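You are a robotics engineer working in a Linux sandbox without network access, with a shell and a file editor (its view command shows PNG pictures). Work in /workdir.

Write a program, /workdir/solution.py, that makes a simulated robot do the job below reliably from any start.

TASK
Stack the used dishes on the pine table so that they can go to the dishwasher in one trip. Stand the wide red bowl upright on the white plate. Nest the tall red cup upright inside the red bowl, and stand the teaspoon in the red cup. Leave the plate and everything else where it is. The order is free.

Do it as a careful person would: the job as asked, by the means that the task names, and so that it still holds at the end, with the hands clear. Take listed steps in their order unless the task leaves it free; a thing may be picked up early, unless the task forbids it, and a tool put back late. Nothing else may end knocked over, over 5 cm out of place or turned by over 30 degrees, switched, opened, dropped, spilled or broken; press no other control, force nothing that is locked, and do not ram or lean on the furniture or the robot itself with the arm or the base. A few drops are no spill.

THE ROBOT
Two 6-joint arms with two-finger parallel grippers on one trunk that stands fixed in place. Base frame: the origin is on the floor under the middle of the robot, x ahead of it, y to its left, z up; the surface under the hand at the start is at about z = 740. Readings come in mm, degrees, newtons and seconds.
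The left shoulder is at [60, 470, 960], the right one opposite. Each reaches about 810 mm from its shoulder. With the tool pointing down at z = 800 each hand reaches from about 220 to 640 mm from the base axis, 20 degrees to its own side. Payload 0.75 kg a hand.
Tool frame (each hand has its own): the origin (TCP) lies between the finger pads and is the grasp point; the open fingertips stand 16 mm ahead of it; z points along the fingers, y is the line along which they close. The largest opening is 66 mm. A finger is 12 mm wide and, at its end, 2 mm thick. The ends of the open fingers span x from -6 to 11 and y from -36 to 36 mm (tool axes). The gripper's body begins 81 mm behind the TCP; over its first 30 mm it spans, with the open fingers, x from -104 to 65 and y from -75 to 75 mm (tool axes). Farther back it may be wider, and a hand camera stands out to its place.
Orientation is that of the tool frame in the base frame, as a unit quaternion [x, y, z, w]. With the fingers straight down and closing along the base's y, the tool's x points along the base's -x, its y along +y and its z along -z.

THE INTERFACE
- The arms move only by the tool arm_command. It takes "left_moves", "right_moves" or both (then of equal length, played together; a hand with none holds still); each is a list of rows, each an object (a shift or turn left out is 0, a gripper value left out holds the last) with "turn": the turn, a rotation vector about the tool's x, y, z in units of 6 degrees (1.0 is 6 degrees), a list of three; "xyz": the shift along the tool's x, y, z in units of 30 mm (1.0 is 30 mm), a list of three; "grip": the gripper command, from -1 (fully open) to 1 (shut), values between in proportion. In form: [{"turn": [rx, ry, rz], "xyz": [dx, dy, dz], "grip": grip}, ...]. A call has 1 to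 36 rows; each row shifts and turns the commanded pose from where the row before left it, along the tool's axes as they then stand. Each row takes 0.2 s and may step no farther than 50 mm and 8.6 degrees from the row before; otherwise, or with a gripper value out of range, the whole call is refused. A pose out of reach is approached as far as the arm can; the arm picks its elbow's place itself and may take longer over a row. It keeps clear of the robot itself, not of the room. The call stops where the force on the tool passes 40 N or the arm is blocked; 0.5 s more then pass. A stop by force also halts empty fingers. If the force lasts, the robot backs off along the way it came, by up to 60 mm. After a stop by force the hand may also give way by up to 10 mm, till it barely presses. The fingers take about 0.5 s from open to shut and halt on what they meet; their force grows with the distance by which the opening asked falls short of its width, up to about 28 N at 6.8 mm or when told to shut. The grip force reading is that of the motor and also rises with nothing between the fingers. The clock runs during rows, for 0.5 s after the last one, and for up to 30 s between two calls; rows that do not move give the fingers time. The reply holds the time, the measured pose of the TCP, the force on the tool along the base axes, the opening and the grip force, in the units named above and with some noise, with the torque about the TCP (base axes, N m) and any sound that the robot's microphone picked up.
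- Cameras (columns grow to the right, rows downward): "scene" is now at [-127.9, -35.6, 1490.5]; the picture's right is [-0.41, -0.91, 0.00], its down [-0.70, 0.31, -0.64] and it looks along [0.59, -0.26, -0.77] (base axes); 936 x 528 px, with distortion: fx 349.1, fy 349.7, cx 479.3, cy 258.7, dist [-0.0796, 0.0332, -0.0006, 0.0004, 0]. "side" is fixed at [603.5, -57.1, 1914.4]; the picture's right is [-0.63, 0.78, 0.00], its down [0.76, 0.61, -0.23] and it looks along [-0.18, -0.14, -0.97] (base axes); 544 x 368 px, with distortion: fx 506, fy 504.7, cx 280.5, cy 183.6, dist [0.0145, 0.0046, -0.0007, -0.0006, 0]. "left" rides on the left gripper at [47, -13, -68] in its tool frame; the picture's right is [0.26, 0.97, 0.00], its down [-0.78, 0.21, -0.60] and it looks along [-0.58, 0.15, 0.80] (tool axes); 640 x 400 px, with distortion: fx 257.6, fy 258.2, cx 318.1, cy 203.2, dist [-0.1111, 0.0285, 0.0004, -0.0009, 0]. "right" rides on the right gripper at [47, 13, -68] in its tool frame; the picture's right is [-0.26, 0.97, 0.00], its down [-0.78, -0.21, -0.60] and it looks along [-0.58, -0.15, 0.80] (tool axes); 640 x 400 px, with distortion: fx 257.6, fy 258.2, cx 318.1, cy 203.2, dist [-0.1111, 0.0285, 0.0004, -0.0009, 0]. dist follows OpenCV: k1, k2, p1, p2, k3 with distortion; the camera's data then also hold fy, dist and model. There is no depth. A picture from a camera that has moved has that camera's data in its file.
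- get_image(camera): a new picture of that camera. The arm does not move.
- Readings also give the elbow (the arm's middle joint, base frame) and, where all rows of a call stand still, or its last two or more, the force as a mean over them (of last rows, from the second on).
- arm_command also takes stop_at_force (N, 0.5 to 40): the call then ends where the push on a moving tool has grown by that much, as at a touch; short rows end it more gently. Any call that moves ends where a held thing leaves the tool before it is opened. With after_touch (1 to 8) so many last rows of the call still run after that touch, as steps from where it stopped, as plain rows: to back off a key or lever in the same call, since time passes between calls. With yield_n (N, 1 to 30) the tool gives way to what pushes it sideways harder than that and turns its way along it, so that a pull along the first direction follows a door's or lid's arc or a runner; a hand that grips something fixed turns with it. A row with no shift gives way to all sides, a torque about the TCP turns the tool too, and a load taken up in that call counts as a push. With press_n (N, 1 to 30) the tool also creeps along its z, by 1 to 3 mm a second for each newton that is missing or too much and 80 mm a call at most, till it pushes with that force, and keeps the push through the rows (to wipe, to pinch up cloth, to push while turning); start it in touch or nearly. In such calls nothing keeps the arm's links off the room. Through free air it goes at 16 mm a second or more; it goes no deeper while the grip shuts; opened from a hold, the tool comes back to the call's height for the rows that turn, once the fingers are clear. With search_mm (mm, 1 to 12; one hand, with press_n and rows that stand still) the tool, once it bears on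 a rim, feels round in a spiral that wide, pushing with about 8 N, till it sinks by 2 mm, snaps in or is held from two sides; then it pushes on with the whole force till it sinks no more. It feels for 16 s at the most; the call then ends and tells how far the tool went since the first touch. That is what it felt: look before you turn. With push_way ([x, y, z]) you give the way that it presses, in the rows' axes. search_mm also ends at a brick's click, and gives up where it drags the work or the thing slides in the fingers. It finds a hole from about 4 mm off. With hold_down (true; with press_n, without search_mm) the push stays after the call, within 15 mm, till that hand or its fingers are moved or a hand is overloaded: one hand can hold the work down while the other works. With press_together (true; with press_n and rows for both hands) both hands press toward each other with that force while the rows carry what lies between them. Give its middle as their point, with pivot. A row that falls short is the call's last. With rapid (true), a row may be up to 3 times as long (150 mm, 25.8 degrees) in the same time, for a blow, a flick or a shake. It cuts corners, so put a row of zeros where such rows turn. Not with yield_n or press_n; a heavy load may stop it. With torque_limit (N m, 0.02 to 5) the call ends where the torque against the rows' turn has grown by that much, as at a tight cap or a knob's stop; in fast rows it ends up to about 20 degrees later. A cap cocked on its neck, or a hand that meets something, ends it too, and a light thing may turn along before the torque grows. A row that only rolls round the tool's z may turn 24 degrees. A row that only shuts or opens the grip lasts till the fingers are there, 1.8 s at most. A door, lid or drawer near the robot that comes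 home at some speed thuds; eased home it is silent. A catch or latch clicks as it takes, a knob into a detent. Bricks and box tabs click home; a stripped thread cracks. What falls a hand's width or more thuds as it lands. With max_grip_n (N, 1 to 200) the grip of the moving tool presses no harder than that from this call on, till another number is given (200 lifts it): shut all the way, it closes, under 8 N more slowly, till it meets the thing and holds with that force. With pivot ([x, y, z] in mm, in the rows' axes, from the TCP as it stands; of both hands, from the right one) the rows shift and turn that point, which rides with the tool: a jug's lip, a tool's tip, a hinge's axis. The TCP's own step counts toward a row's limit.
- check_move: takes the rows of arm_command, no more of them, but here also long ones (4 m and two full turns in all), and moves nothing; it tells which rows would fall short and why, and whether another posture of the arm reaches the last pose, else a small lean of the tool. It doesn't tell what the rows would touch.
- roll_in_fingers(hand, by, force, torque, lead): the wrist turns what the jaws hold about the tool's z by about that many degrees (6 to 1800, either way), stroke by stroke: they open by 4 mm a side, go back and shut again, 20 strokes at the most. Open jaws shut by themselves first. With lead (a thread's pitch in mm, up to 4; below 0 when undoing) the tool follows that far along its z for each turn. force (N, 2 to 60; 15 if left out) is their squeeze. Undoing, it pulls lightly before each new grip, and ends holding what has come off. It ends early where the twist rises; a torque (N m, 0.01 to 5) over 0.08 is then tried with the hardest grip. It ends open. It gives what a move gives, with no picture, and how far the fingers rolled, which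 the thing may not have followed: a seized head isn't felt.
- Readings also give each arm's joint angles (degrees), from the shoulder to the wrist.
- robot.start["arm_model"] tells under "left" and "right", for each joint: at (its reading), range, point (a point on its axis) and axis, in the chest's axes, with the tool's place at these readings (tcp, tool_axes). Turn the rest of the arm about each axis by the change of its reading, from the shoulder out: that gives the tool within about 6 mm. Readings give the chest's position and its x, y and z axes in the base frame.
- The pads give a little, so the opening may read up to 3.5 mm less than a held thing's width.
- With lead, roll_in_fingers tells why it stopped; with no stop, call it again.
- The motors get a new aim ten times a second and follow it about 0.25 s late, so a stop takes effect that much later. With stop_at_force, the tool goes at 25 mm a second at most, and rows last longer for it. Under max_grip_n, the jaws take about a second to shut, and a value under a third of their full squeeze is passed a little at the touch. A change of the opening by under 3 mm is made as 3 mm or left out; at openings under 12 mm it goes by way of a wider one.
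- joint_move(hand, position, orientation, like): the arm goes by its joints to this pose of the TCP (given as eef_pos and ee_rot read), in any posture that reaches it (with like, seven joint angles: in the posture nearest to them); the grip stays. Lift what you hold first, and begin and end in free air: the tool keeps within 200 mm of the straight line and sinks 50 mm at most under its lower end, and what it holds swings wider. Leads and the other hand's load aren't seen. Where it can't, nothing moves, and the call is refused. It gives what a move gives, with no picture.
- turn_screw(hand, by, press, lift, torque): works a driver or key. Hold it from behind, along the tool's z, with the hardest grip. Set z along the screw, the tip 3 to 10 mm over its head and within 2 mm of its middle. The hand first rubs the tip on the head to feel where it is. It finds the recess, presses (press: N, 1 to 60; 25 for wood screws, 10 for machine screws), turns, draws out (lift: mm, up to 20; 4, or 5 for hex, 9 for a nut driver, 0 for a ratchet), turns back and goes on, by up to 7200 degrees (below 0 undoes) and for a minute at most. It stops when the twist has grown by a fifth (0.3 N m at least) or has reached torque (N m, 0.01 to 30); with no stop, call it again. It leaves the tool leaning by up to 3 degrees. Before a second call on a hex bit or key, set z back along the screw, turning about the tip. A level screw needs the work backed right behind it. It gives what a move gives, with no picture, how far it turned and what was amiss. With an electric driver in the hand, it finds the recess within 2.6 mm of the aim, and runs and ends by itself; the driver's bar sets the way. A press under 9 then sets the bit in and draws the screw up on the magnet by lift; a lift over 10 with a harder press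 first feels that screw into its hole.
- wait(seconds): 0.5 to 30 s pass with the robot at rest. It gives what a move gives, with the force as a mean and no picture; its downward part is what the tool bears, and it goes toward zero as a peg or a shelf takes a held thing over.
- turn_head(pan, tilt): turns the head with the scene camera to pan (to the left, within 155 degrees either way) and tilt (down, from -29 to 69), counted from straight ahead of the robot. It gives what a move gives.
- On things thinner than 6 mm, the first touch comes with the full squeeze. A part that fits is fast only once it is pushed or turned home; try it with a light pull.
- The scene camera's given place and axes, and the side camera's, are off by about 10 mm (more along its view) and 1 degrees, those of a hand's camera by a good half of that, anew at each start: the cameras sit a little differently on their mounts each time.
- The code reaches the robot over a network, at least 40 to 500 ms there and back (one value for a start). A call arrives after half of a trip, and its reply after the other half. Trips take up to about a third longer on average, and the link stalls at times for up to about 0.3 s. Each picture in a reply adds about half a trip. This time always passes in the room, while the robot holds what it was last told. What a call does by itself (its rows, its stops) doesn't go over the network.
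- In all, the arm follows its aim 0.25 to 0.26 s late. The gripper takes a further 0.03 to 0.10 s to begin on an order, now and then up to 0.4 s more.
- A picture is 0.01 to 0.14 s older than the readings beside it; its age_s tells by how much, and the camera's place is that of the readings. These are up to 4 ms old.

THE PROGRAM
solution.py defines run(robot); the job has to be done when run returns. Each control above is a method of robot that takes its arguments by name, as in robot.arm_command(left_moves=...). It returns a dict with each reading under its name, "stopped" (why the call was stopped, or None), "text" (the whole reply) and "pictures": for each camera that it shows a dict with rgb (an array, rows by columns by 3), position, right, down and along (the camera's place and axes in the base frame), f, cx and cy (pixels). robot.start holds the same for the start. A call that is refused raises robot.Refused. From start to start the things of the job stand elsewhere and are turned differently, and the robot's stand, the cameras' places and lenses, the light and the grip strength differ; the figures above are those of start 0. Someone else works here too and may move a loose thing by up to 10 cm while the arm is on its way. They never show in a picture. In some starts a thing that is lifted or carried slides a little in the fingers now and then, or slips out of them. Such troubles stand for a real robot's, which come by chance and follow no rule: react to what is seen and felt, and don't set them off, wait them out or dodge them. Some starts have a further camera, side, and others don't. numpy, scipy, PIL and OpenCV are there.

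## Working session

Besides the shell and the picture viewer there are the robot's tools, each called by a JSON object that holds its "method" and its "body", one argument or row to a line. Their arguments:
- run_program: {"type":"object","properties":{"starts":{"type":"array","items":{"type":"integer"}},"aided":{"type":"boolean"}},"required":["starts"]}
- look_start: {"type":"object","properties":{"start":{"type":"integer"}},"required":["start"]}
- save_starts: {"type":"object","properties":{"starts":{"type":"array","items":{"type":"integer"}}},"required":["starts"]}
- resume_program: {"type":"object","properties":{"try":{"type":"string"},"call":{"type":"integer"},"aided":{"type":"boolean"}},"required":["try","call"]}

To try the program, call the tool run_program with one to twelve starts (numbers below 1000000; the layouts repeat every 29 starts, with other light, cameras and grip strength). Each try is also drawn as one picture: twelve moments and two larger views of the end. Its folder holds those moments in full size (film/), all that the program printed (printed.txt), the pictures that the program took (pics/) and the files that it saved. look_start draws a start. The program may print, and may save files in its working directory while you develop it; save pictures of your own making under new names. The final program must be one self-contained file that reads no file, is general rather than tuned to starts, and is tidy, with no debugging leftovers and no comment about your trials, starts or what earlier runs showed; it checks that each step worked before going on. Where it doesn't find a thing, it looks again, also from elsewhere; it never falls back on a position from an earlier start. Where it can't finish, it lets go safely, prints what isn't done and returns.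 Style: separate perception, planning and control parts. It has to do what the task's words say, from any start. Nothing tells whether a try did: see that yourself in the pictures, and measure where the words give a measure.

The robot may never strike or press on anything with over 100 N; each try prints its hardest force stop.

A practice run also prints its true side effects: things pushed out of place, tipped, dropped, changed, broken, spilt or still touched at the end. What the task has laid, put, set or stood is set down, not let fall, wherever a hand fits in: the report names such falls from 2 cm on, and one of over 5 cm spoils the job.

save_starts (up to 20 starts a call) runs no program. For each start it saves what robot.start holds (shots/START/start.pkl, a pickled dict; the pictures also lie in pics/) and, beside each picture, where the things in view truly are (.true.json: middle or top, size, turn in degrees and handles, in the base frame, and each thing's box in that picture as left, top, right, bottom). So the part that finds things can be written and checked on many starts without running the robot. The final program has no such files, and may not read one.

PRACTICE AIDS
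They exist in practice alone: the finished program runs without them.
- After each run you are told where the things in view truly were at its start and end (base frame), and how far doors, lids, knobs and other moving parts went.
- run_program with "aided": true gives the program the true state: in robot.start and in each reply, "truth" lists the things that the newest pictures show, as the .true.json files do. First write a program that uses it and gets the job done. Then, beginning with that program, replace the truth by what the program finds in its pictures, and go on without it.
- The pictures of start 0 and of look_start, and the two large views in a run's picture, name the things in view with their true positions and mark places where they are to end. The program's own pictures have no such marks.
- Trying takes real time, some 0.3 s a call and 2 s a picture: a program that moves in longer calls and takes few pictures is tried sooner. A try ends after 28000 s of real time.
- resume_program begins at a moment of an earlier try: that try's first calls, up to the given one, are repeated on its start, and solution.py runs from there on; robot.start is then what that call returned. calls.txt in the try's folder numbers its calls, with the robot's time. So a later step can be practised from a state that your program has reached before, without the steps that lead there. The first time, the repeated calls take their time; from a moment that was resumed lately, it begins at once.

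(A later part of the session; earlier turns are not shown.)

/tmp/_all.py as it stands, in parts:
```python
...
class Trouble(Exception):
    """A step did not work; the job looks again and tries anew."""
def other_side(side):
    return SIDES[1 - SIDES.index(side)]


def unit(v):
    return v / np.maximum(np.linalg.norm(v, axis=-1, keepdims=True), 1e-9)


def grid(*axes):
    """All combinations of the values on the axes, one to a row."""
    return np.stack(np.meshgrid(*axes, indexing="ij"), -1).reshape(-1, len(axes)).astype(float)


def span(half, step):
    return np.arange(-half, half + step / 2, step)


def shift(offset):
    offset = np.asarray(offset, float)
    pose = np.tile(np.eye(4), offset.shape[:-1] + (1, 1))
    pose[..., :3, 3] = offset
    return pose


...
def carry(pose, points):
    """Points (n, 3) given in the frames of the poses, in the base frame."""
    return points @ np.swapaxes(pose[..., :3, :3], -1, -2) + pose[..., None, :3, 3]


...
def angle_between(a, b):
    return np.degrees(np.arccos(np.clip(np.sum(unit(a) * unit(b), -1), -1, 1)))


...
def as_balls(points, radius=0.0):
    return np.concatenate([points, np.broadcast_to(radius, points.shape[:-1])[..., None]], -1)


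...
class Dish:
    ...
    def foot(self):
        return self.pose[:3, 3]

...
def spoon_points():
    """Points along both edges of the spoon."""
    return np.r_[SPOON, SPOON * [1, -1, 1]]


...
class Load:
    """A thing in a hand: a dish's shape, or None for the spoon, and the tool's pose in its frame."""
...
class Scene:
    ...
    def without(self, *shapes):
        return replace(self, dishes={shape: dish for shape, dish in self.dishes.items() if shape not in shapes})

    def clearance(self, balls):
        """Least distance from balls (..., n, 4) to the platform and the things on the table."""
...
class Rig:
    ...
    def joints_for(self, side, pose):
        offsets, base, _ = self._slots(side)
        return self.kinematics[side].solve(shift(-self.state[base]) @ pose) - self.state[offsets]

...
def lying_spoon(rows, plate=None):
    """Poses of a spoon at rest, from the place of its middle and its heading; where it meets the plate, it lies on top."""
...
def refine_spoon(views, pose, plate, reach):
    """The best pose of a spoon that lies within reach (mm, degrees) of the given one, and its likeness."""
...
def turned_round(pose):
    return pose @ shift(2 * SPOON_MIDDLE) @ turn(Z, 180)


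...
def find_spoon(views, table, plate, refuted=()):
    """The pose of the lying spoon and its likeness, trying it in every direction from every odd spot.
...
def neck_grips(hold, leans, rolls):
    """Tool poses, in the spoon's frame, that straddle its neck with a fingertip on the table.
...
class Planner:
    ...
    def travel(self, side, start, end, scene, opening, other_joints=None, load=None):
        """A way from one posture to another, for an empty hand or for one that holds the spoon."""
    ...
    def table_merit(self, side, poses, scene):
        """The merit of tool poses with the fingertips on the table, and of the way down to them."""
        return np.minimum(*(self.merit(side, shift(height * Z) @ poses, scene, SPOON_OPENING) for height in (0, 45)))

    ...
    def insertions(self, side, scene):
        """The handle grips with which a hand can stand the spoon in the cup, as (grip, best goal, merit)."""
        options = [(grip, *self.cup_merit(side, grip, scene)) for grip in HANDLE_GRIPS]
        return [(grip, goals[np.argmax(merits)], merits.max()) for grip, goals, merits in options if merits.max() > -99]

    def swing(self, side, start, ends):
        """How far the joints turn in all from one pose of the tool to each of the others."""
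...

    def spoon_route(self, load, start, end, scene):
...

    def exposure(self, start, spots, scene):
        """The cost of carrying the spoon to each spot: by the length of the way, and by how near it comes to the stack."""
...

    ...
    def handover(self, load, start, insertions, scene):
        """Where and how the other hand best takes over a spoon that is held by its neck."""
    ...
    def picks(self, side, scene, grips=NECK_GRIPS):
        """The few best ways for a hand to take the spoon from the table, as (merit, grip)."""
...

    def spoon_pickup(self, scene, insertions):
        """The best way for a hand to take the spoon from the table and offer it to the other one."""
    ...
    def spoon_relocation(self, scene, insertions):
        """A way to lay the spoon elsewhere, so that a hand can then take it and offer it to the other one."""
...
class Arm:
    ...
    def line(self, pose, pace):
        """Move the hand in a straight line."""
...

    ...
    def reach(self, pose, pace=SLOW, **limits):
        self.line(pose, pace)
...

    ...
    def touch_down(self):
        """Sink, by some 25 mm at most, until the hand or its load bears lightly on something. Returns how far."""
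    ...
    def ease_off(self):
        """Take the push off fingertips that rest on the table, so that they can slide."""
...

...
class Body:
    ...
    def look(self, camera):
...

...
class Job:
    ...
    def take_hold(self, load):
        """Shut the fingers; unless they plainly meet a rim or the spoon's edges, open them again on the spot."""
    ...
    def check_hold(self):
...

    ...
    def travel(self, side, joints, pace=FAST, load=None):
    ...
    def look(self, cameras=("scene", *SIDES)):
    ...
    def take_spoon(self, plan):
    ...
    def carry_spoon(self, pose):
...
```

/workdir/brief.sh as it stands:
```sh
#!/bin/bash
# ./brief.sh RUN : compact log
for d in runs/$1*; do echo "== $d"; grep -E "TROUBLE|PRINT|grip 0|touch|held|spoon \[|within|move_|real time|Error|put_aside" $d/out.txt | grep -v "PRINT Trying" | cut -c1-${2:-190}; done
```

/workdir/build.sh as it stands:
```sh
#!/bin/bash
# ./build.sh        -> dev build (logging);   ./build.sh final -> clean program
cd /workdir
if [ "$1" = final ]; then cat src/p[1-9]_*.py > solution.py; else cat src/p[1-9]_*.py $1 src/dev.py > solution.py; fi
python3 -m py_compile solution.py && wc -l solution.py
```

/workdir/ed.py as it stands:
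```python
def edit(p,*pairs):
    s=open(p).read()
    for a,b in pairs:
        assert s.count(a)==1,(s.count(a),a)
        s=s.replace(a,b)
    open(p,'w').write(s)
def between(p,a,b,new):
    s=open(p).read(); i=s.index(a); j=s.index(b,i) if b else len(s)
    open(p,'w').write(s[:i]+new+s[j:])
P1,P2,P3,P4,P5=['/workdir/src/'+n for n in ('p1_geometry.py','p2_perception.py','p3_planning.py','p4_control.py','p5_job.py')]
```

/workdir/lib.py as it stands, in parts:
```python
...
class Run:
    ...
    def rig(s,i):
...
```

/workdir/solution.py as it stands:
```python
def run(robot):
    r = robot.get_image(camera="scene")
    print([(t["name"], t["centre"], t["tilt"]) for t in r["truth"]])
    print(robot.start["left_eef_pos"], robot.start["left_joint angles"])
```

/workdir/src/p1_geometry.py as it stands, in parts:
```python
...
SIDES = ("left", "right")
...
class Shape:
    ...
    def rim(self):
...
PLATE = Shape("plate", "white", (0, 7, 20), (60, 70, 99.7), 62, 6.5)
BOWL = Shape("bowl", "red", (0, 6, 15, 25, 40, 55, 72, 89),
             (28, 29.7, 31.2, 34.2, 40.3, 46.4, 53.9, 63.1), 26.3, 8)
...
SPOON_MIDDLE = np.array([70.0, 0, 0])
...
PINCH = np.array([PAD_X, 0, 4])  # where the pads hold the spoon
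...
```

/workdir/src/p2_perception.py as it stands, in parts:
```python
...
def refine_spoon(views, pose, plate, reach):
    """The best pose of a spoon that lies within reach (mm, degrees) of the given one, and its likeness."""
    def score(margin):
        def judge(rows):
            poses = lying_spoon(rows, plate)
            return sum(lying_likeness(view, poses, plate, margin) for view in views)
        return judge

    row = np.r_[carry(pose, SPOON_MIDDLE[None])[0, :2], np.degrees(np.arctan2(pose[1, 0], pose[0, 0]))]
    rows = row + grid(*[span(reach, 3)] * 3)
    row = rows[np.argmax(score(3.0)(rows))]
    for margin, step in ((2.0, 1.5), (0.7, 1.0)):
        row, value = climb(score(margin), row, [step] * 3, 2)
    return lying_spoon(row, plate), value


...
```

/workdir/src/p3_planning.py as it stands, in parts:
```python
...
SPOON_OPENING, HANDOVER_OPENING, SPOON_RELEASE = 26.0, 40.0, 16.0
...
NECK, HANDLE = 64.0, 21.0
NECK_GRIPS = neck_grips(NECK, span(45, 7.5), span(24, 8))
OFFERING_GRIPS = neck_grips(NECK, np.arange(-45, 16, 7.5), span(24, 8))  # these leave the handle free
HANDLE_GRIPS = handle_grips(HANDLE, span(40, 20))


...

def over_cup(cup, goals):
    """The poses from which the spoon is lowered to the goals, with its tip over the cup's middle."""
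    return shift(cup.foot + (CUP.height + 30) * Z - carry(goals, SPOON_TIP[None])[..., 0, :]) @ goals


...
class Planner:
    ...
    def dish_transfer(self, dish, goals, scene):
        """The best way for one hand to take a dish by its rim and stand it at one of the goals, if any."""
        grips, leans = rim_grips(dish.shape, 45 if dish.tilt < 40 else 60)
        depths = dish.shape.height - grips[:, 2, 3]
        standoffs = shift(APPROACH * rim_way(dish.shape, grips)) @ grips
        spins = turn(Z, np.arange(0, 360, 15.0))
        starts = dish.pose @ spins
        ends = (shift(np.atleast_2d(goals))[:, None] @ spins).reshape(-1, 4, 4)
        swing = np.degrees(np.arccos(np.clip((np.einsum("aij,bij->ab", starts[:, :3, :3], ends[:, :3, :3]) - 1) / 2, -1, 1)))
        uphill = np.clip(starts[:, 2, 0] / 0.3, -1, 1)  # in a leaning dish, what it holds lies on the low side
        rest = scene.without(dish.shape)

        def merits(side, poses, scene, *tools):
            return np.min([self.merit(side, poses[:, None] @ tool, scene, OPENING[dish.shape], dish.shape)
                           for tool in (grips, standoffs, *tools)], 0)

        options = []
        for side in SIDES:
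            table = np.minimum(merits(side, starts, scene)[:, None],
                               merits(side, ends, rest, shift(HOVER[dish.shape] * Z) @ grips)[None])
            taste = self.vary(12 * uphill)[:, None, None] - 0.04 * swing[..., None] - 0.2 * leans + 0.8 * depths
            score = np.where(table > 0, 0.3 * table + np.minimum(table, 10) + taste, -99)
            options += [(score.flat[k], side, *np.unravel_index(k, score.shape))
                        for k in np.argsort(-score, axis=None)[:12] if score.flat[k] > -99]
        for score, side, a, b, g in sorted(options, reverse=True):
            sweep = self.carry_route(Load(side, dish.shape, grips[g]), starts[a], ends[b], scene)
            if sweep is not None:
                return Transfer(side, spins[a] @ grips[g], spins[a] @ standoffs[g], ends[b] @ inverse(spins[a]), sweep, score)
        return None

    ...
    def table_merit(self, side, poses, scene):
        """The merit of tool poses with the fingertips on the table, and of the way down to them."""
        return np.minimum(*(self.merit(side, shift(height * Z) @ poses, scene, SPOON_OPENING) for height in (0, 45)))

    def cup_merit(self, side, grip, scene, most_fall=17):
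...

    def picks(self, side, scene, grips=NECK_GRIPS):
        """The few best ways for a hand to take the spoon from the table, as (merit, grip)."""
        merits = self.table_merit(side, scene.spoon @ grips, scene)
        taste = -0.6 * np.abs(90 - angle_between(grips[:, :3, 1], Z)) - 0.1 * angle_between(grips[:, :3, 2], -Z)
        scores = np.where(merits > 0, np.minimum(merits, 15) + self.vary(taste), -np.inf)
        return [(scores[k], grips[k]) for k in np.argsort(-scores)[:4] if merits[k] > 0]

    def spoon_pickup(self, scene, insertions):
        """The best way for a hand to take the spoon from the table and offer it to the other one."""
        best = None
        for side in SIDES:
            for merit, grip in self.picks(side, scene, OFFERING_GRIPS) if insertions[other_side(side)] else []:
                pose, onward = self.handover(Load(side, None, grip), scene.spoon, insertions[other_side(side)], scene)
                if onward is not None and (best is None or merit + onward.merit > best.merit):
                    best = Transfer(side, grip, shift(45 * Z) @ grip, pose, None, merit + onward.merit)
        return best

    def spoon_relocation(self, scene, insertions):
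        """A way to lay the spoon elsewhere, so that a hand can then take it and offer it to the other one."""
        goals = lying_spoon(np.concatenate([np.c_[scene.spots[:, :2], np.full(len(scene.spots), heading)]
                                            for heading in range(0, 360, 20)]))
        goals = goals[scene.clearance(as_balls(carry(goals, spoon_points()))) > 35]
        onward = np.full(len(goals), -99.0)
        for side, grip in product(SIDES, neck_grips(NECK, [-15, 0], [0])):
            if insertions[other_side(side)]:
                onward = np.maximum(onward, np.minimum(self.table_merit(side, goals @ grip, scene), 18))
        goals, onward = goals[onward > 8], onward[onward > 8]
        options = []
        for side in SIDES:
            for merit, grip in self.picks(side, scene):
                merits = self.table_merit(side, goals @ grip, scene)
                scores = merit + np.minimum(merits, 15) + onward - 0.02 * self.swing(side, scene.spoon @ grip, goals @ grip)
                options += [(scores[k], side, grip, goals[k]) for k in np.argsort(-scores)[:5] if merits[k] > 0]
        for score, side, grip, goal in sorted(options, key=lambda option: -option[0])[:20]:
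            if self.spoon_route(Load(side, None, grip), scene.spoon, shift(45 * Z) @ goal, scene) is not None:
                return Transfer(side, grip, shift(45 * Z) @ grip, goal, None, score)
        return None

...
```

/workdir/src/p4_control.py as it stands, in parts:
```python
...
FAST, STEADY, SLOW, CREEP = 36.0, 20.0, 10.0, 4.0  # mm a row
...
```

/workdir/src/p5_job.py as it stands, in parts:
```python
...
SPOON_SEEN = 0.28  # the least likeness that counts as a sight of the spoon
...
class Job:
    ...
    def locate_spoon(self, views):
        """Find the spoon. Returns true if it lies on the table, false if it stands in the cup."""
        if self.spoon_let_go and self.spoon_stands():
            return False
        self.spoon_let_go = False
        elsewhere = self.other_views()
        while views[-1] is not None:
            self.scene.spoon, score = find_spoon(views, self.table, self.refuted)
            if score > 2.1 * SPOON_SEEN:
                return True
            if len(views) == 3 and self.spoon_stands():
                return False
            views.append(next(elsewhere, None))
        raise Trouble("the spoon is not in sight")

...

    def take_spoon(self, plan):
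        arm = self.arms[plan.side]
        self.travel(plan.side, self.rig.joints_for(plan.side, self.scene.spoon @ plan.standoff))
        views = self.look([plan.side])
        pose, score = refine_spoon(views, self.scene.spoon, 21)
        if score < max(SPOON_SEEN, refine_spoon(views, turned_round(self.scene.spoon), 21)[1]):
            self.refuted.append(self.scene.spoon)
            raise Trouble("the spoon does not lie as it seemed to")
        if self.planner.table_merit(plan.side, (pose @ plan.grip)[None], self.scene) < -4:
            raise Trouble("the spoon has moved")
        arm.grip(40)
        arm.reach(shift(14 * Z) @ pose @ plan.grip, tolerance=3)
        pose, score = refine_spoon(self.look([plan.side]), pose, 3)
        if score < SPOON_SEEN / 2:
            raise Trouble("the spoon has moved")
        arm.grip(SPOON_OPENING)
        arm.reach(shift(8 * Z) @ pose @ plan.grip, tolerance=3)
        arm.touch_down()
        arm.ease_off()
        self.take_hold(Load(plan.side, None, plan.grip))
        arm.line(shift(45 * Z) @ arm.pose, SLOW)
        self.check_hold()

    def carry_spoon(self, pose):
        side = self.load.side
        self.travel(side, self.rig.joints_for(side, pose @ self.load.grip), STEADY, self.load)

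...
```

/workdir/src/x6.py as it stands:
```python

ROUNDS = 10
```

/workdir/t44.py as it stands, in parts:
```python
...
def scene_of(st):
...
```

```bash
cd /workdir && python3 - <<'E'
from ed import *
edit(P2,("""    rows = row + grid(*[span(reach, 3)] * 3)
    row = rows[np.argmax(score(3.0)(rows))]
""","""    changes = grid(*[span(reach, 3)] * 3)
    row = row + changes[np.argmax(score(3.0)(row + changes) - 0.004 * np.linalg.norm(changes, axis=1))]
"""))
edit(P3,("""NECK_GRIPS = neck_grips(NECK, span(45, 7.5), span(24, 8))
OFFERING_GRIPS = neck_grips(NECK, np.arange(-45, 16, 7.5), span(24, 8))  # these leave the handle free
""","""OFFERING_GRIPS = neck_grips(NECK, np.arange(-45, 16, 7.5), span(24, 8))  # these leave the handle free
FETCHING_GRIPS = np.concatenate([neck_grips(hold, span(45, 7.5), span(32, 8)) for hold in NECK + np.array([0, -16, -32, 16])])
"""),
("""def over_cup(cup, goals):""","""def spoon_lift(pose, bowl):
    \"\"\"The motion that raises a lying spoon, and draws it out if it lies under the bowl's rim.\"\"\"
    out = (carry(pose, spoon_points()) - bowl.foot) * [1, 1, 0]
    nearest = min(out, key=np.linalg.norm)
    return shift(45 * Z + max(BOWL.rim + 35 - np.linalg.norm(nearest), 0) * unit(nearest))


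def over_cup(cup, goals):"""),
("""        \"\"\"The merit of tool poses with the fingertips on the table, and of the way down to them.\"\"\"
        return np.minimum(*(self.merit(side, shift(height * Z) @ poses, scene, SPOON_OPENING) for height in (0, 45)))
""","""        \"\"\"The merit of tool poses with the fingertips on the table or the plate, and of the way down to them.\"\"\"
        return np.min([self.merit(side, shift(height * Z) @ poses, things, SPOON_OPENING)
                       for height, things in ((0, scene.without(PLATE)), (7, scene), (45, scene))], 0)
"""),
("""    def picks(self, side, scene, grips=NECK_GRIPS):
        \"\"\"The few best ways for a hand to take the spoon from the table, as (merit, grip).\"\"\"
        merits = self.table_merit(side, scene.spoon @ grips, scene)
        taste = -0.6 * np.abs(90 - angle_between(grips[:, :3, 1], Z)) - 0.1 * angle_between(grips[:, :3, 2], -Z)
""","""    def picks(self, side, scene, grips):
        \"\"\"The few best of the grips with which a hand can take the lying spoon, as (merit, grip).\"\"\"
        tools = scene.spoon @ grips
        merits = np.minimum(self.table_merit(side, tools, scene),
                            self.merit(side, spoon_lift(scene.spoon, scene.dishes[BOWL]) @ tools, scene, SPOON_OPENING))
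        taste = (-0.6 * np.abs(90 - angle_between(grips[:, :3, 1], Z)) - 0.1 * angle_between(grips[:, :3, 2], -Z)
                 - 0.4 * np.abs(carry(grips, PINCH[None])[:, 0, 0] - NECK))
"""),
("""        best = None
        for side in SIDES:
            for merit, grip in self.picks(side, scene, OFFERING_GRIPS) if insertions[other_side(side)] else []:
                pose, onward = self.handover(Load(side, None, grip), scene.spoon, insertions[other_side(side)], scene)
""","""        best, lifted = None, spoon_lift(scene.spoon, scene.dishes[BOWL]) @ scene.spoon
        for side in SIDES:
            for merit, grip in self.picks(side, scene, OFFERING_GRIPS) if insertions[other_side(side)] else []:
                pose, onward = self.handover(Load(side, None, grip), lifted, insertions[other_side(side)], scene)
"""),
("""        options = []
        for side in SIDES:
            for merit, grip in self.picks(side, scene):
                merits = self.table_merit(side, goals @ grip, scene)
                scores = merit + np.minimum(merits, 15) + onward - 0.02 * self.swing(side, scene.spoon @ grip, goals @ grip)
""","""        options, lifted = [], spoon_lift(scene.spoon, scene.dishes[BOWL]) @ scene.spoon
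        onward -= self.exposure(lifted, carry(goals, SPOON_MIDDLE[None])[:, 0], scene)
        for side in SIDES:
            for merit, grip in self.picks(side, scene, FETCHING_GRIPS):
                merits = self.table_merit(side, goals @ grip, scene)
                scores = merit + np.minimum(merits, 15) + onward - 0.05 * self.swing(side, lifted @ grip, goals @ grip)
"""),
("self.spoon_route(Load(side, None, grip), scene.spoon, shift(45 * Z) @ goal, scene)","self.spoon_route(Load(side, None, grip), lifted, shift(45 * Z) @ goal, scene)"),
("""        goals = goals[scene.clearance(as_balls(carry(goals, spoon_points()))) > 35]""","""        goals = goals[scene.clearance(as_balls(carry(goals, spoon_points()))) > 35]"""))
edit(P5,("find_spoon(views, self.table, self.refuted)","find_spoon(views, self.table, self.scene.dishes[PLATE], self.refuted)"))
between(P5,"    def take_spoon(self, plan):","    def carry_spoon(",'''    def take_spoon(self, plan):
        arm, plate = self.arms[plan.side], self.scene.dishes[PLATE]
        self.travel(plan.side, self.rig.joints_for(plan.side, self.scene.spoon @ plan.standoff))
        views = self.look([plan.side])
        pose, score = refine_spoon(views, self.scene.spoon, plate, 21)
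        if score < max(SPOON_SEEN, refine_spoon(views, turned_round(self.scene.spoon), plate, 21)[1]):
            self.refuted.append(self.scene.spoon)
            raise Trouble("the spoon does not lie as it seemed to")
        if self.planner.table_merit(plan.side, (pose @ plan.grip)[None], self.scene) < -4:
            raise Trouble("the spoon has moved")
        arm.grip(40)
        arm.reach(shift(14 * Z) @ pose @ plan.grip, tolerance=3)
        pose, score = refine_spoon(self.look([plan.side]), pose, plate, 3)
        if score < SPOON_SEEN / 2:
            raise Trouble("the spoon has moved")
        arm.grip(SPOON_OPENING)
        arm.reach(shift(8 * Z) @ pose @ plan.grip, tolerance=3)
        arm.touch_down()
        arm.ease_off()
        deeper = max((pose @ plan.grip - arm.pose)[2, 3], 0)  # under a propped spoon the tips find the table lower down
        self.take_hold(Load(plan.side, None, shift(-deeper * Z) @ plan.grip))
        arm.line(spoon_lift(pose, self.scene.dishes[BOWL]) @ arm.pose, SLOW)
        self.check_hold()

''')
E
cat > t48.py <<'E'
from t44 import *
rng=np.random.default_rng(int(sys.argv[1]))
for k in range(22):
    st=int(rng.integers(29)); P,sc,t=scene_of(st); pl=sc.dishes[PLATE]
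    while True:
        a=rng.uniform(0,2*np.pi); r=rng.uniform(60,165); row=[*(pl.foot[:2]+r*np.array([np.cos(a),np.sin(a)])),rng.uniform(0,360)]
        T=lying_spoon(row,pl); pts=carry(T,spoon_points()); d=np.linalg.norm((pts-pl.foot)[:,:2],axis=1)
        if 32<d.min()<100 and pts[:,0].min()>215: break
    sc.spoon=T; t0=time.time()
    ins={k:P.insertions(k,sc) for k in SIDES}; p=P.spoon_pickup(sc,ins); kind='hand'
    if not p: p=P.spoon_relocation(sc,ins); kind='reloc'
    out=f"{st:2d} az{np.degrees(a):4.0f} r{r:4.0f} rel{(row[2]-np.degrees(a)+180)%360-180:5.0f} dmin{d.min():4.0f} pitch{angle_between(T[:3,0],Z)-90:4.0f} "
    print(out+(f"{kind} {p.side[0]} hold{carry(p.grip,PINCH[None])[0,0]:.0f} roll{90-angle_between(p.grip[:3,1],Z):.0f} lean{angle_between(p.grip[:3,2],X)-90:.0f} tm{P.table_merit(p.side,(T@p.grip)[None],sc)[0]:.0f}" if p else 'NONE'),f'{time.time()-t0:.0f}s',flush=True)
E
(python3 t48.py 0 > /tmp/a0.txt & python3 t48.py 1 > /tmp/a1.txt; wait); sort -k5 /tmp/a0.txt /tmp/a1.txt | cut -c1-230; python3 t45.py 0 1 032_start119 | tail -8
```

```text
10 az 143 r  61 rel  -48 dmin  41 pitch  -6 NONE 1s
 2 az 348 r  62 rel  -38 dmin  33 pitch  -6 NONE 1s
12 az 221 r  63 rel   38 dmin  34 pitch  -6 NONE 1s
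19 az 335 r  64 rel  -72 dmin  57 pitch  -2 NONE 1s
24 az  97 r  64 rel  -91 dmin  63 pitch   2 reloc r hold32 roll-32 lean-7 tm2 1s
25 az  83 r  65 rel   63 dmin  55 pitch  -4 NONE 1s
23 az  71 r  70 rel  137 dmin  33 pitch   8 reloc l hold48 roll0 lean-30 tm1 1s
 8 az 131 r  71 rel   95 dmin  67 pitch   2 reloc l hold32 roll8 lean-45 tm5 1s
 3 az 132 r  72 rel  -59 dmin  58 pitch  -4 NONE 1s
13 az  10 r  73 rel -129 dmin  43 pitch   8 NONE 1s
 8 az 121 r  76 rel   41 dmin  45 pitch  -2 NONE 1s
25 az 289 r  80 rel  101 dmin  70 pitch   2 hand r hold64 roll24 lean-15 tm5 3s
26 az 242 r  81 rel   97 dmin  74 pitch   2 hand r hold64 roll-24 lean-15 tm5 3s
22 az 145 r  81 rel  -51 dmin  58 pitch  -2 reloc l hold80 roll-32 lean45 tm1 1s
10 az 320 r  84 rel  -96 dmin  77 pitch   0 hand r hold64 roll24 lean-7 tm4 3s
18 az  93 r  85 rel -133 dmin  48 pitch   6 reloc r hold32 roll-16 lean-7 tm15 1s
21 az  88 r  87 rel  -61 dmin  72 pitch   4 reloc l hold80 roll-0 lean45 tm1 1s
12 az 332 r  88 rel -138 dmin  46 pitch   6 reloc r hold32 roll8 lean-22 tm14 1s
18 az  52 r 103 rel  -85 dmin  99 pitch   0 reloc r hold64 roll-24 lean-7 tm3 1s
22 az 135 r 104 rel  104 dmin  89 pitch   0 reloc l hold32 roll-8 lean-15 tm2 1s
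13 az 112 r 104 rel -174 dmin  34 pitch   4 hand l hold64 roll-24 lean-15 tm3 3s
13 az 109 r 108 rel  -61 dmin  89 pitch  12 hand l hold64 roll8 lean30 tm5 2s
22 az 342 r 108 rel  -69 dmin  97 pitch   0 reloc r hold64 roll32 lean38 tm1 1s
 0 az 101 r 111 rel -108 dmin  92 pitch   0 reloc r hold32 roll-16 lean0 tm12 1s
 8 az 273 r 114 rel   62 dmin  96 pitch   6 hand r hold64 roll24 lean7 tm1 2s
26 az 179 r 116 rel  104 dmin 100 pitch   0 hand r hold64 roll24 lean15 tm1 1s
12 az 123 r 117 rel  -52 dmin  89 pitch  12 reloc r hold80 roll8 lean7 tm11 1s
18 az 311 r 117 rel  157 dmin  58 pitch  -6 reloc r hold64 roll0 lean-15 tm16 1s
14 az 271 r 117 rel -153 dmin  61 pitch  -6 hand r hold64 roll0 lean-15 tm10 3s
26 az  42 r 125 rel -122 dmin  93 pitch   0 hand l hold64 roll0 lean-15 tm3 2s
 9 az 295 r 126 rel   51 dmin  95 pitch  10 reloc r hold64 roll0 lean0 tm8 1s
16 az 312 r 126 rel  -21 dmin  65 pitch  12 hand r hold64 roll8 lean7 tm15 2s
13 az  77 r 127 rel -148 dmin  75 pitch -10 hand l hold64 roll0 lean-7 tm17 2s
28 az 319 r 129 rel  130 dmin  90 pitch   0 hand r hold64 roll0 lean-15 tm17 3s
 8 az 295 r 132 rel  -12 dmin  65 pitch  12 hand r hold64 roll0 lean0 tm15 3s
 4 az 114 r 133 rel  -50 dmin  99 pitch   0 hand l hold64 roll0 lean30 tm15 3s
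12 az  49 r 136 rel  140 dmin  89 pitch  -8 reloc r hold64 roll0 lean-7 tm17 1s
21 az 346 r 136 rel -151 dmin  81 pitch -10 hand r hold64 roll0 lean7 tm13 3s
28 az  93 r 140 rel  158 dmin  80 pitch -10 hand l hold64 roll0 lean-7 tm21 2s
27 az  23 r 147 rel   37 dmin  97 pitch  10 reloc r hold64 roll0 lean-7 tm16 1s
 0 az  24 r 148 rel    0 dmin  80 pitch  12 reloc r hold64 roll0 lean-7 tm20 1s
 9 az 259 r 148 rel -158 dmin  87 pitch  -8 reloc r hold64 roll0 lean7 tm13 1s
 5 az 308 r 150 rel    8 dmin  82 pitch  10 hand r hold64 roll0 lean0 tm25 4s
10 az 269 r 150 rel  180 dmin  82 pitch  -8 hand r hold64 roll8 lean-7 tm22 3s
032_start119 [76, 77, 78] old 0.45 [492.  153.3 -12. ] new 0.56 [-5.5 -0.3 -0.3] yaw -87/-87.0 pitch 6 T7  0.7s
032_start119 [76, 77, 78, 83] old 0.81 [  0.3  14.8 -12. ] new 0.93 [-3.2  3.9 -1.1] yaw -87/-87.0 pitch 4 T7  1.1s
032_start119 [84] old 0.35 [-11.5  18.1 -12. ] new 0.50 [-5.9 16.4 -3.2] yaw -79/-87.0 pitch -6 T7 rev 0.34 0.1s
032_start119 [85] old 0.38 [-12.   21.1 -12. ] new 0.43 [-8.1 17.9 -5. ] yaw -78/-87.0 pitch -4 T7 rev 0.33 0.1s
032_start119 [86, 87, 88] old 0.45 [497.8 139.6 -12. ] new 0.64 [-3.9  2.6 -0.4] yaw -65/-65.0 pitch 6 T9  0.7s
032_start119 [86, 87, 88, 93] old 0.67 [ -8.   24.7 -12. ] new 0.95 [-3.5  6.6 -1.5] yaw -66/-65.0 pitch 4 T9  1.0s
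032_start119 [94] old 0.45 [-14.3  15.4 -12. ] new 0.42 [-4.5  6.6 -1.4] yaw -63/-65.0 pitch 4 T9 rev 0.35 0.1s
032_start119 [95] old 0.44 [-18.   22.2 -12. ] new 0.41 [-6.7  7.4 -1. ] yaw -64/-65.0 pitch 4 T9 rev 0.27 0.1s
```

```bash
cd /workdir && sed -i 's/ROUNDS = 10/ROUNDS = 12/' src/x6.py && ./build.sh src/x6.py
```

```text
2188 solution.py
```

{"method": "run_program", "body": {
  "starts": [119],
  "aided": true
}}

```text
start 119: the program ran to its end; ended at 226 s after 182 calls; force stops 0; side effects: none; picture: runs/034_start119/film.png
truly, at the start (base frame, mm): red bowl middle [587.0, 52.0, 785.0], turned 122.0 degrees; side plate middle [287.0, 4.0, 750.0], turned -162.0 degrees; red cup middle [497.0, -200.0, 813.0], turned 109.0 degrees; teaspoon middle [319.0, 227.0, 747.0], turned -10.0 degrees
truly, at the end (base frame, mm): red bowl middle [289.0, 2.0, 791.0], turned 78.0 degrees; side plate middle [287.0, 4.0, 750.0], turned -162.0 degrees; red cup middle [290.0, 2.0, 840.0], turned 110.0 degrees; teaspoon middle [286.0, 17.0, 839.0], turned -48.0 degrees
Trying again: the spoon has moved
Done: the bowl is on the plate, the cup in the bowl and the spoon in the cup.
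```

```bash
cd /workdir && ./brief.sh 034 200 | tail -32
```

```text
== runs/034_start119
[  27.9] move_dish bowl
[  42.6]    left grip 0 -> 2.1 27.2 [549.3  91.9 814. ] F [-8.7, 6.7, 3.6]
[  60.4]    touch [286.7  60.3 824.1] [0.7, -1.4, 10.1] tips 808.3
[  75.5] move_dish cup
[  90.5]    right grip 0 -> 3.5 27.3 [ 505.8 -229.1  861.4] F [2.8, 2.0, 6.0]
[ 123.3]    spoon ['s45', 'l46', 'r47'] 1.10 [315.3 228.5 747. ] yaw -9 z 742 err[-3.7  1.5  0. ] T(-10.0, 0, [740.0, 754.0])
[ 123.3] move_spoon
[ 131.6]    spoon ['l48'] 0.64 [316.8 230.3 747. ] yaw -9 z 742 err[-3.2  1.3  0. ] T(-10.0, 13, [736.0, 758.0])
[ 131.6]    spoon ['l48'] 0.32 [313.8 231.8 747. ] yaw -180 z 742 err[-6.2  2.8  0. ] T(-10.0, 13, [736.0, 758.0])
[ 135.5]    spoon ['l49'] 0.00 [316.8 230.3 747. ] yaw -9 z 742 err[-48.2 -38.7   0. ] T(-8.0, 13, [737.0, 758.0])
[ 135.5] TROUBLE the spoon has moved
[ 140.2]    spoon ['s50', 'l51', 'r52'] 0.92 [361.3 272.3 747. ] yaw -6 z 742 err[-3.7  3.3  0. ] T(-8.0, 13, [737.0, 758.0])
[ 140.2] move_spoon
[ 148.1]    spoon ['l53'] 0.64 [363.5 271.8 747. ] yaw -7 z 742 err[-1.5  2.8  0. ] T(-8.0, 13, [737.0, 758.0])
[ 148.1]    spoon ['l53'] 0.37 [334.8 275.3 747. ] yaw 178 z 742 err[-30.2   6.3   0. ] T(-8.0, 13, [737.0, 758.0])
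[ 151.8]    spoon ['l54'] 0.57 [363.8 271.3 747. ] yaw -7 z 742 err[-1.2  2.3  0. ] T(-8.0, 13, [737.0, 758.0])
[ 156.1]    touch [362.6 271.2 758.6] [-5.3, 3.1, 11.9] tips 742.4
[ 158.3]    left grip 0 -> 4.9 26.7 [362.2 271.3 758.6] F [-2.4, 0.8, 1.4]
[ 170.2]    held ['s55', 'l56', 'r57'] 0.82 [293.3 203.3 888.9] yaw 27 z 837 err[-1.7  3.3 -0.1] T(26.0, 51, [829.0, 949.0]) change [ 0.   0.5 -1.5] hold [64.   1.5 12. ]
[ 176.3]    right grip 0 -> 1.8 27.1 [255.1 188.4 927.8] F [-5.7, -27.7, 0.3]
[ 180.4]    held ['s58', 'l59', 'r60'] 0.88 [292.4 203.7 889.6] yaw 25 z 838 err[-4.6  2.7  0.6] T(28.0, 52, [830.0, 949.0]) change [ 0.1 -0.  -1.5] hold [20.1  0.3  1.8]
[ 194.1]    held ['s61', 'l62'] 0.43 [ 286.3    9.  1015. ] yaw 145 z 945 err[-2.7  6.  11. ] T(121.0, 96, [933.0, 1074.0]) change [ 0.   0.5 -0. ] hold [28.8 -1.9  4.9]
[ 226.4]    within ['l68'] 0.28 off axis 9
[ 226.4] PRINT Done: the bowl is on the plate, the cup in the bowl and the spoon in the cup.
[ 226.4] real time 354 pictures 69
```

{"method": "run_program", "body": {
  "starts": [127,128,129,130,131,132,133,134,135,136,137,138],
  "aided": true
}}

```text
start 127: the program ran to its end; ended at 326 s after 213 calls; force stops 0; side effects: none; picture: runs/035_start127/film.png
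truly, at the start (base frame, mm): red bowl middle [593.0, 54.0, 785.0], turned -41.0 degrees; side plate middle [287.0, 3.0, 750.0], turned -133.0 degrees; red cup middle [498.0, -161.0, 813.0], turned 52.0 degrees; teaspoon middle [377.0, 226.0, 747.0], turned -179.0 degrees
truly, at the end (base frame, mm): red bowl middle [289.0, -1.0, 791.0], turned -84.0 degrees; side plate middle [287.0, 3.0, 750.0], turned -133.0 degrees; red cup middle [289.0, -3.0, 840.0], turned 57.0 degrees; teaspoon middle [286.0, -14.0, 838.0], turned 48.0 degrees
Trying again: the spoon has shifted in the fingers
Done: the bowl is on the plate, the cup in the bowl and the spoon in the cup.

start 128: the program ran to its end; ended at 206 s after 174 calls; force stops 0; side effects: none; picture: runs/035_start128/film.png
truly, at the start (base frame, mm): red bowl middle [650.0, -112.0, 785.0], turned 95.0 degrees; side plate middle [324.0, -283.0, 750.0], turned -180.0 degrees; red cup middle [570.0, -362.0, 813.0], turned -178.0 degrees; teaspoon middle [484.0, 59.0, 747.0], turned 106.0 degrees
truly, at the end (base frame, mm): red bowl middle [325.0, -284.0, 791.0], turned 137.0 degrees; side plate middle [324.0, -283.0, 750.0], turned -180.0 degrees; red cup middle [324.0, -284.0, 840.0], turned -178.0 degrees; teaspoon middle [318.0, -285.0, 840.0], turned -19.0 degrees
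Done: the bowl is on the plate, the cup in the bowl and the spoon in the cup.

start 129: the program ran to its end; ended at 222 s after 184 calls; force stops 0; side effects: none; picture: runs/035_start129/film.png
truly, at the start (base frame, mm): red bowl middle [663.0, -194.0, 785.0], turned -97.0 degrees; side plate middle [473.0, 6.0, 750.0], turned 85.0 degrees; red cup middle [354.0, -186.0, 813.0], turned -115.0 degrees; teaspoon middle [588.0, 218.0, 747.0], turned -54.0 degrees
truly, at the end (base frame, mm): red bowl middle [476.0, 10.0, 791.0], turned -99.0 degrees; side plate middle [473.0, 6.0, 750.0], turned 85.0 degrees; red cup middle [477.0, 10.0, 840.0], turned -133.0 degrees; teaspoon middle [491.0, 4.0, 839.0], turned 123.0 degrees
Done: the bowl is on the plate, the cup in the bowl and the spoon in the cup.

start 130: the program ran to its end; ended at 298 s after 190 calls; force stops 0; side effects: none; picture: runs/035_start130/film.png
truly, at the start (base frame, mm): red bowl middle [651.0, 154.0, 785.0], turned 88.0 degrees; side plate middle [321.0, 52.0, 750.0], turned 170.0 degrees; red cup middle [577.0, -198.0, 813.0], turned 86.0 degrees; teaspoon middle [391.0, 343.0, 747.0], turned -81.0 degrees
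truly, at the end (base frame, mm): red bowl middle [323.0, 52.0, 791.0], turned 51.0 degrees; side plate middle [321.0, 52.0, 750.0], turned 170.0 degrees; red cup middle [323.0, 52.0, 840.0], turned 92.0 degrees; teaspoon middle [336.0, 47.0, 839.0], turned 160.0 degrees
Done: the bowl is on the plate, the cup in the bowl and the spoon in the cup.

start 131: the program ran to its end; ended at 234 s after 169 calls; force stops 0; side effects: none; picture: runs/035_start131/film.png
truly, at the start (base frame, mm): red bowl middle [620.0, -105.0, 785.0], turned 158.0 degrees; side plate middle [335.0, -316.0, 750.0], turned -176.0 degrees; red cup middle [652.0, -294.0, 813.0], turned 133.0 degrees; teaspoon middle [477.0, 43.0, 747.0], turned 148.0 degrees
truly, at the end (base frame, mm): red bowl middle [336.0, -317.0, 791.0], turned -141.0 degrees; side plate middle [335.0, -316.0, 750.0], turned -176.0 degrees; red cup middle [336.0, -316.0, 840.0], turned 137.0 degrees; teaspoon middle [350.0, -319.0, 839.0], turned 180.0 degrees
Done: the bowl is on the plate, the cup in the bowl and the spoon in the cup.

start 132: the program ran to its end; ended at 453 s after 311 calls; force stops 0; side effects: none; picture: runs/035_start132/film.png
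truly, at the start (base frame, mm): red bowl middle [566.0, 231.0, 785.0], turned -179.0 degrees; side plate middle [390.0, 18.0, 750.0], turned -92.0 degrees; red cup middle [587.0, -166.0, 813.0], turned 78.0 degrees; teaspoon middle [424.0, 257.0, 747.0], turned -79.0 degrees
truly, at the end (base frame, mm): red bowl middle [396.0, 13.0, 791.0], turned 164.0 degrees; side plate middle [390.0, 18.0, 750.0], turned -92.0 degrees; red cup middle [396.0, 14.0, 840.0], turned 81.0 degrees; teaspoon middle [409.0, 20.0, 838.0], turned -143.0 degrees
Trying again: the bowl has left its place
Trying again: the left arm stopped: stopped in row 18 (left hand): the held thing left the tool; the commanded pose is now the measured one
Trying again: the left arm stopped: stopped in row 5 (left hand): the held thing left the tool; the commanded pose is now the measured one
Done: the bowl is on the plate, the cup in the bowl and the spoon in the cup.

start 133: the program ran to its end; ended at 230 s after 185 calls; force stops 0; side effects: none; picture: runs/035_start133/film.png
truly, at the start (base frame, mm): red bowl middle [548.0, 65.0, 785.0], turned -91.0 degrees; side plate middle [324.0, -196.0, 750.0], turned -99.0 degrees; red cup middle [611.0, -190.0, 813.0], turned 166.0 degrees; teaspoon middle [312.0, 53.0, 747.0], turned -135.0 degrees
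truly, at the end (base frame, mm): red bowl middle [326.0, -201.0, 791.0], turned -90.0 degrees; side plate middle [324.0, -196.0, 750.0], turned -99.0 degrees; red cup middle [326.0, -202.0, 839.0], turned 165.0 degrees; teaspoon middle [334.0, -210.0, 838.0], turned 130.0 degrees
Trying again: the spoon has moved
Done: the bowl is on the plate, the cup in the bowl and the spoon in the cup.

start 134: the program ran to its end; ended at 220 s after 176 calls; force stops 0; side effects: none; picture: runs/035_start134/film.png
truly, at the start (base frame, mm): red bowl middle [580.0, -147.0, 785.0], turned 132.0 degrees; side plate middle [321.0, -305.0, 750.0], turned 94.0 degrees; red cup middle [501.0, -423.0, 813.0], turned -155.0 degrees; teaspoon middle [363.0, 46.0, 747.0], turned 42.0 degrees
truly, at the end (base frame, mm): red bowl middle [321.0, -306.0, 791.0], turned 94.0 degrees; side plate middle [321.0, -305.0, 750.0], turned 94.0 degrees; red cup middle [321.0, -306.0, 839.0], turned -159.0 degrees; teaspoon middle [322.0, -297.0, 838.0], turned -79.0 degrees
Trying again: the bowl has moved
Done: the bowl is on the plate, the cup in the bowl and the spoon in the cup.

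start 135: the program ran to its end; ended at 246 s after 175 calls; force stops 0; side effects: none; picture: runs/035_start135/film.png
truly, at the start (base frame, mm): red bowl middle [582.0, 22.0, 785.0], turned -4.0 degrees; side plate middle [326.0, -108.0, 750.0], turned -103.0 degrees; red cup middle [509.0, -256.0, 813.0], turned 84.0 degrees; teaspoon middle [305.0, 106.0, 747.0], turned 33.0 degrees
truly, at the end (base frame, mm): red bowl middle [327.0, -111.0, 791.0], turned -4.0 degrees; side plate middle [326.0, -108.0, 750.0], turned -103.0 degrees; red cup middle [327.0, -111.0, 840.0], turned 81.0 degrees; teaspoon middle [317.0, -120.0, 839.0], turned 19.0 degrees
Done: the bowl is on the plate, the cup in the bowl and the spoon in the cup.

start 136: the program ran to its end; ended at 208 s after 177 calls; force stops 0; side effects: none; picture: runs/035_start136/film.png
truly, at the start (base frame, mm): red bowl middle [571.0, 42.0, 785.0], turned -9.0 degrees; side plate middle [370.0, 48.0, 750.0], turned 180.0 degrees; red cup middle [497.0, -130.0, 813.0], turned -37.0 degrees; teaspoon middle [294.0, 286.0, 747.0], turned 110.0 degrees
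truly, at the end (base frame, mm): red bowl middle [373.0, 44.0, 791.0], turned -16.0 degrees; side plate middle [370.0, 48.0, 750.0], turned 180.0 degrees; red cup middle [373.0, 45.0, 840.0], turned -38.0 degrees; teaspoon middle [385.0, 36.0, 839.0], turned 127.0 degrees
Done: the bowl is on the plate, the cup in the bowl and the spoon in the cup.

start 137: the program ran to its end; ended at 263 s after 182 calls; force stops 0; side effects: none; picture: runs/035_start137/film.png
truly, at the start (base frame, mm): red bowl middle [511.0, 194.0, 785.0], turned 97.0 degrees; side plate middle [308.0, -82.0, 750.0], turned 92.0 degrees; red cup middle [530.0, -212.0, 813.0], turned -180.0 degrees; teaspoon middle [372.0, 199.0, 747.0], turned 109.0 degrees
truly, at the end (base frame, mm): red bowl middle [309.0, -83.0, 791.0], turned 103.0 degrees; side plate middle [308.0, -82.0, 750.0], turned 92.0 degrees; red cup middle [307.0, -84.0, 840.0], turned -176.0 degrees; teaspoon middle [303.0, -99.0, 839.0], turned 38.0 degrees
Done: the bowl is on the plate, the cup in the bowl and the spoon in the cup.

start 138: the program ran to its end; ended at 221 s after 179 calls; force stops 0; side effects: none; picture: runs/035_start138/film.png
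truly, at the start (base frame, mm): red bowl middle [618.0, -104.0, 785.0], turned -46.0 degrees; side plate middle [333.0, -64.0, 750.0], turned -99.0 degrees; red cup middle [611.0, -294.0, 813.0], turned -34.0 degrees; teaspoon middle [337.0, 155.0, 747.0], turned 123.0 degrees
truly, at the end (base frame, mm): red bowl middle [334.0, -62.0, 791.0], turned -110.0 degrees; side plate middle [333.0, -64.0, 750.0], turned -99.0 degrees; red cup middle [334.0, -63.0, 839.0], turned -33.0 degrees; teaspoon middle [343.0, -67.0, 838.0], turned 176.0 degrees
Done: the bowl is on the plate, the cup in the bowl and the spoon in the cup.
```

```bash
cd /workdir && ./brief.sh 035_start132 210; ./brief.sh 035_start127 210 | tail -24
```

```text
== runs/035_start132
[  34.2] move_dish bowl
[  53.3]    left grip 0 -> 2.1 24.3 [518.  212.4 811.6] F [-5.7, 3.3, 4.7]
[  73.7]    touch [338.5  10.6 820.1] [-0.2, -0.9, 9.6] tips 804.3
[  93.3] move_dish cup
[ 111.8]    right grip 0 -> 3.9 23.9 [ 583.1 -198.1  866. ] F [1.5, 0.1, 4.5]
[ 140.3] TROUBLE the bowl has left its place
[ 140.3] put_aside
[ 158.2]    touch [ 490.3 -151.2  868.1] [10.5, 6.8, 13.0] tips 852.1
[ 176.1] move_dish cup
[ 195.2]    right grip 0 -> 5.4 24.0 [ 459.7 -121.   864.9] F [3.0, 2.1, 5.8]
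[ 239.9]    spoon ['s73', 'l74', 'r75'] 1.13 [423.1 255.9 747. ] yaw -79 z 742 err[-0.9 -1.1  0. ] T(-79.0, 0, [740.0, 754.0])
[ 239.9] move_spoon
[ 248.3]    spoon ['l76'] 0.59 [423.1 256.4 747. ] yaw -80 z 742 err[-0.9 -0.6  0. ] T(-79.0, 0, [740.0, 754.0])
[ 248.3]    spoon ['l76'] 0.29 [423.1 260.4 747. ] yaw 110 z 742 err[-0.9  3.4  0. ] T(-79.0, 0, [740.0, 754.0])
[ 252.8]    spoon ['l77'] 0.65 [423.1 255.9 747. ] yaw -80 z 742 err[-0.9 -1.1  0. ] T(-79.0, 0, [740.0, 754.0])
[ 257.9]    touch [424.2 257.2 756.7] [-2.1, 2.3, 14.3] tips 740.5
[ 260.4]    left grip 0 -> 5.4 23.9 [421.8 257.2 756.3] F [-2.2, -0.1, 6.8]
[ 267.7] TROUBLE the left arm stopped: stopped in row 18 (left hand): the held thing left the tool; the commanded pose is now the measured one
[ 267.7] put_aside
[ 277.3]    touch [327.4 203.  757.4] [0.7, 1.6, 7.4] tips 741.4
[ 290.2]    spoon ['s78', 'l79', 'r80'] 0.95 [340.9 251.5 747. ] yaw -21 z 742 err[-1.1  0.5  0. ] T(-22.0, 13, [737.0, 758.0])
[ 290.2] move_spoon
[ 298.4]    spoon ['l81'] 0.67 [339.9 250.7 747. ] yaw -21 z 742 err[-2.1 -0.3  0. ] T(-22.0, 13, [737.0, 758.0])
[ 298.4]    spoon ['l81'] 0.36 [334.2 254.  747. ] yaw 167 z 742 err[-7.8  3.   0. ] T(-22.0, 13, [737.0, 758.0])
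[ 302.9]    spoon ['l82'] 0.65 [340.2 250.2 747. ] yaw -21 z 742 err[-1.8 -0.8  0. ] T(-22.0, 13, [737.0, 758.0])
[ 308.2]    touch [337.5 251.2 757. ] [-2.5, 3.3, 13.1] tips 741.0
[ 310.7]    left grip 0 -> 5.4 24.0 [337.1 251.3 757. ] F [1.3, -0.8, 2.3]
[ 313.3] TROUBLE the left arm stopped: stopped in row 5 (left hand): the held thing left the tool; the commanded pose is now the measured one
[ 313.3] put_aside
[ 320.5]    touch [329.4 199.8 759.4] [-1.5, 1.2, 6.2] tips 743.3
[ 332.2]    spoon ['s83', 'l84', 'r85'] 1.06 [325.2 248.  747. ] yaw -25 z 742 err[-0.8 -0.   0. ] T(-23.0, 18, [736.0, 759.0])
[ 332.2] move_spoon
[ 339.8]    spoon ['l86'] 0.64 [323.9 247.5 747. ] yaw -25 z 742 err[-2.1 -0.5  0. ] T(-23.0, 18, [736.0, 759.0])
[ 339.8]    spoon ['l86'] 0.45 [303.2 257.2 747. ] yaw 155 z 742 err[-22.8   9.2   0. ] T(-23.0, 18, [736.0, 759.0])
[ 344.3]    spoon ['l87'] 0.60 [324.9 247.  747. ] yaw -24 z 742 err[-1.1 -1.   0. ] T(-23.0, 18, [736.0, 759.0])
[ 349.8]    touch [320.5 248.4 757.1] [-4.7, 3.3, 15.1] tips 741.1
[ 352.3]    left grip 0 -> 5.4 24.1 [321.  247.7 757.4] F [-2.0, 1.9, 2.9]
[ 368.8]    held ['s88', 'l89', 'r90'] 0.70 [331.1 202.7 905. ] yaw 88 z 849 err[ 0.1 -5.3 16. ] T(92.0, 52, [829.0, 950.0]) change [ 0.  5. -1.] hold [76.   0.5  6.8]
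[ 377.9]    right grip 0 -> 8.1 24.0 [327.  169.9 942.9] F [-2.1, -8.7, 1.0]
[ 381.7]    held ['s91', 'l92', 'r93'] 0.51 [320.  203.  904.2] yaw 96 z 849 err[-8.  -7.  16.2] T(104.0, 95, [823.0, 954.0]) change [-0.4 -0.5  5. ] hold [19.5 -9.5  2.4]
[ 398.5]    held ['s94', 'l95'] 0.15 [399.4  19.4 989.1] yaw -126 z 920 err[-8.6  1.4 21.1] T(-135.0, 104, [898.0, 1038.0]) change [-0.  -0.   0.5] hold [22.5 -9.5  2.9]
[ 405.8]    held ['s97', 'l98'] 0.18 [ 402.    20.6 1016.5] yaw -129 z 947 err[-10.    0.6  21.5] T(-137.0, 102, [925.0, 1065.0]) change [-0.2 -0.   2. ] hold [24.5 -9.5  2.4]
[ 452.3]    within ['l104'] 0.37 off axis 5
[ 452.3] PRINT Done: the bowl is on the plate, the cup in the bowl and the spoon in the cup.
[ 452.3] real time 706 pictures 105
[ 152.3] move_spoon
[ 161.4]    spoon ['l48'] 0.67 [380.5 227.2 747. ] yaw -178 z 742 err[3.5 1.2 0. ] T(-179.0, 0, [740.0, 754.0])
[ 161.4]    spoon ['l48'] 0.28 [377.8 227.5 747. ] yaw 7 z 742 err[0.8 1.5 0. ] T(-179.0, 0, [740.0, 754.0])
[ 165.9]    spoon ['l49'] 0.68 [382.  226.5 747. ] yaw -178 z 742 err[5.  0.5 0. ] T(-179.0, 0, [740.0, 754.0])
[ 172.1]    touch [392.9 227.3 758. ] [-11.7, 7.1, 10.9] tips 741.9
[ 174.7]    left grip 0 -> 5.6 33.0 [393.2 227.6 758.3] F [-4.5, 3.2, 2.0]
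[ 189.2]    held ['s50', 'l51', 'r52'] 0.98 [446.  121.3 913. ] yaw 94 z 850 err[-1.  -0.7  3. ] T(93.0, 68, [843.0, 978.0]) change [-0. 18. -0.] hold [58.   0.5 19.5]
[ 189.2] TROUBLE the spoon has shifted in the fingers
[ 189.2] put_aside
[ 206.3]    touch [474.1 153.1 764.4] [-13.1, 13.3, 10.6] tips 748.8
[ 222.5]    spoon ['s53', 'l54', 'r55'] 1.14 [487.9 161.7 747. ] yaw 28 z 742 err[-0.1  1.7  0. ] T(29.0, 3, [739.0, 755.0])
[ 222.5] move_spoon
[ 231.7]    spoon ['l56'] 0.75 [486.4 159.2 747. ] yaw 29 z 742 err[-1.6 -0.8  0. ] T(29.0, 3, [739.0, 755.0])
[ 231.7]    spoon ['l56'] 0.34 [491.7 162.  747. ] yaw -151 z 742 err[3.7 2.  0. ] T(29.0, 3, [739.0, 755.0])
[ 235.2]    spoon ['l57'] 0.66 [486.4 159.2 747. ] yaw 30 z 742 err[-1.6 -0.8  0. ] T(29.0, 3, [739.0, 755.0])
[ 240.3]    touch [478.7 155.5 758.4] [-6.8, 5.6, 10.5] tips 742.3
[ 242.8]    left grip 0 -> 5.3 33.3 [478.3 156.1 758.4] F [-2.5, 2.5, 3.3]
[ 255.8]    held ['s58', 'l59', 'r60'] 0.93 [486.3 125.4 867.7] yaw 92 z 815 err[ 0.3 -1.6  1.7] T(91.0, 51, [807.0, 925.0]) change [-0.   2.   0.5] hold [64.   0.5 13.5]
[ 264.7]    right grip 0 -> 1.4 33.1 [481.9  89.3 906.4] F [-14.5, -17.4, 2.4]
[ 271.7]    held ['s61', 'l62', 'r63'] 0.91 [485.2 124.4 868.6] yaw 90 z 815 err[-0.8 -2.6  2.6] T(91.0, 53, [805.0, 926.0]) change [ 0.1  1.  -1.5] hold [22.8 -2.   2.2]
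[ 283.8]    held ['s64', 'l65'] 0.30 [ 286.5    0.1 1007. ] yaw -93 z 937 err[-3.5  1.1  4. ] T(-96.0, 95, [933.0, 1074.0]) change [0. 0. 0.] hold [22.8 -3.5  2.2]
[ 326.2]    within ['l71'] 0.31 off axis 8
[ 326.2] PRINT Done: the bowl is on the plate, the cup in the bowl and the spoon in the cup.
[ 326.2] real time 531 pictures 72
```

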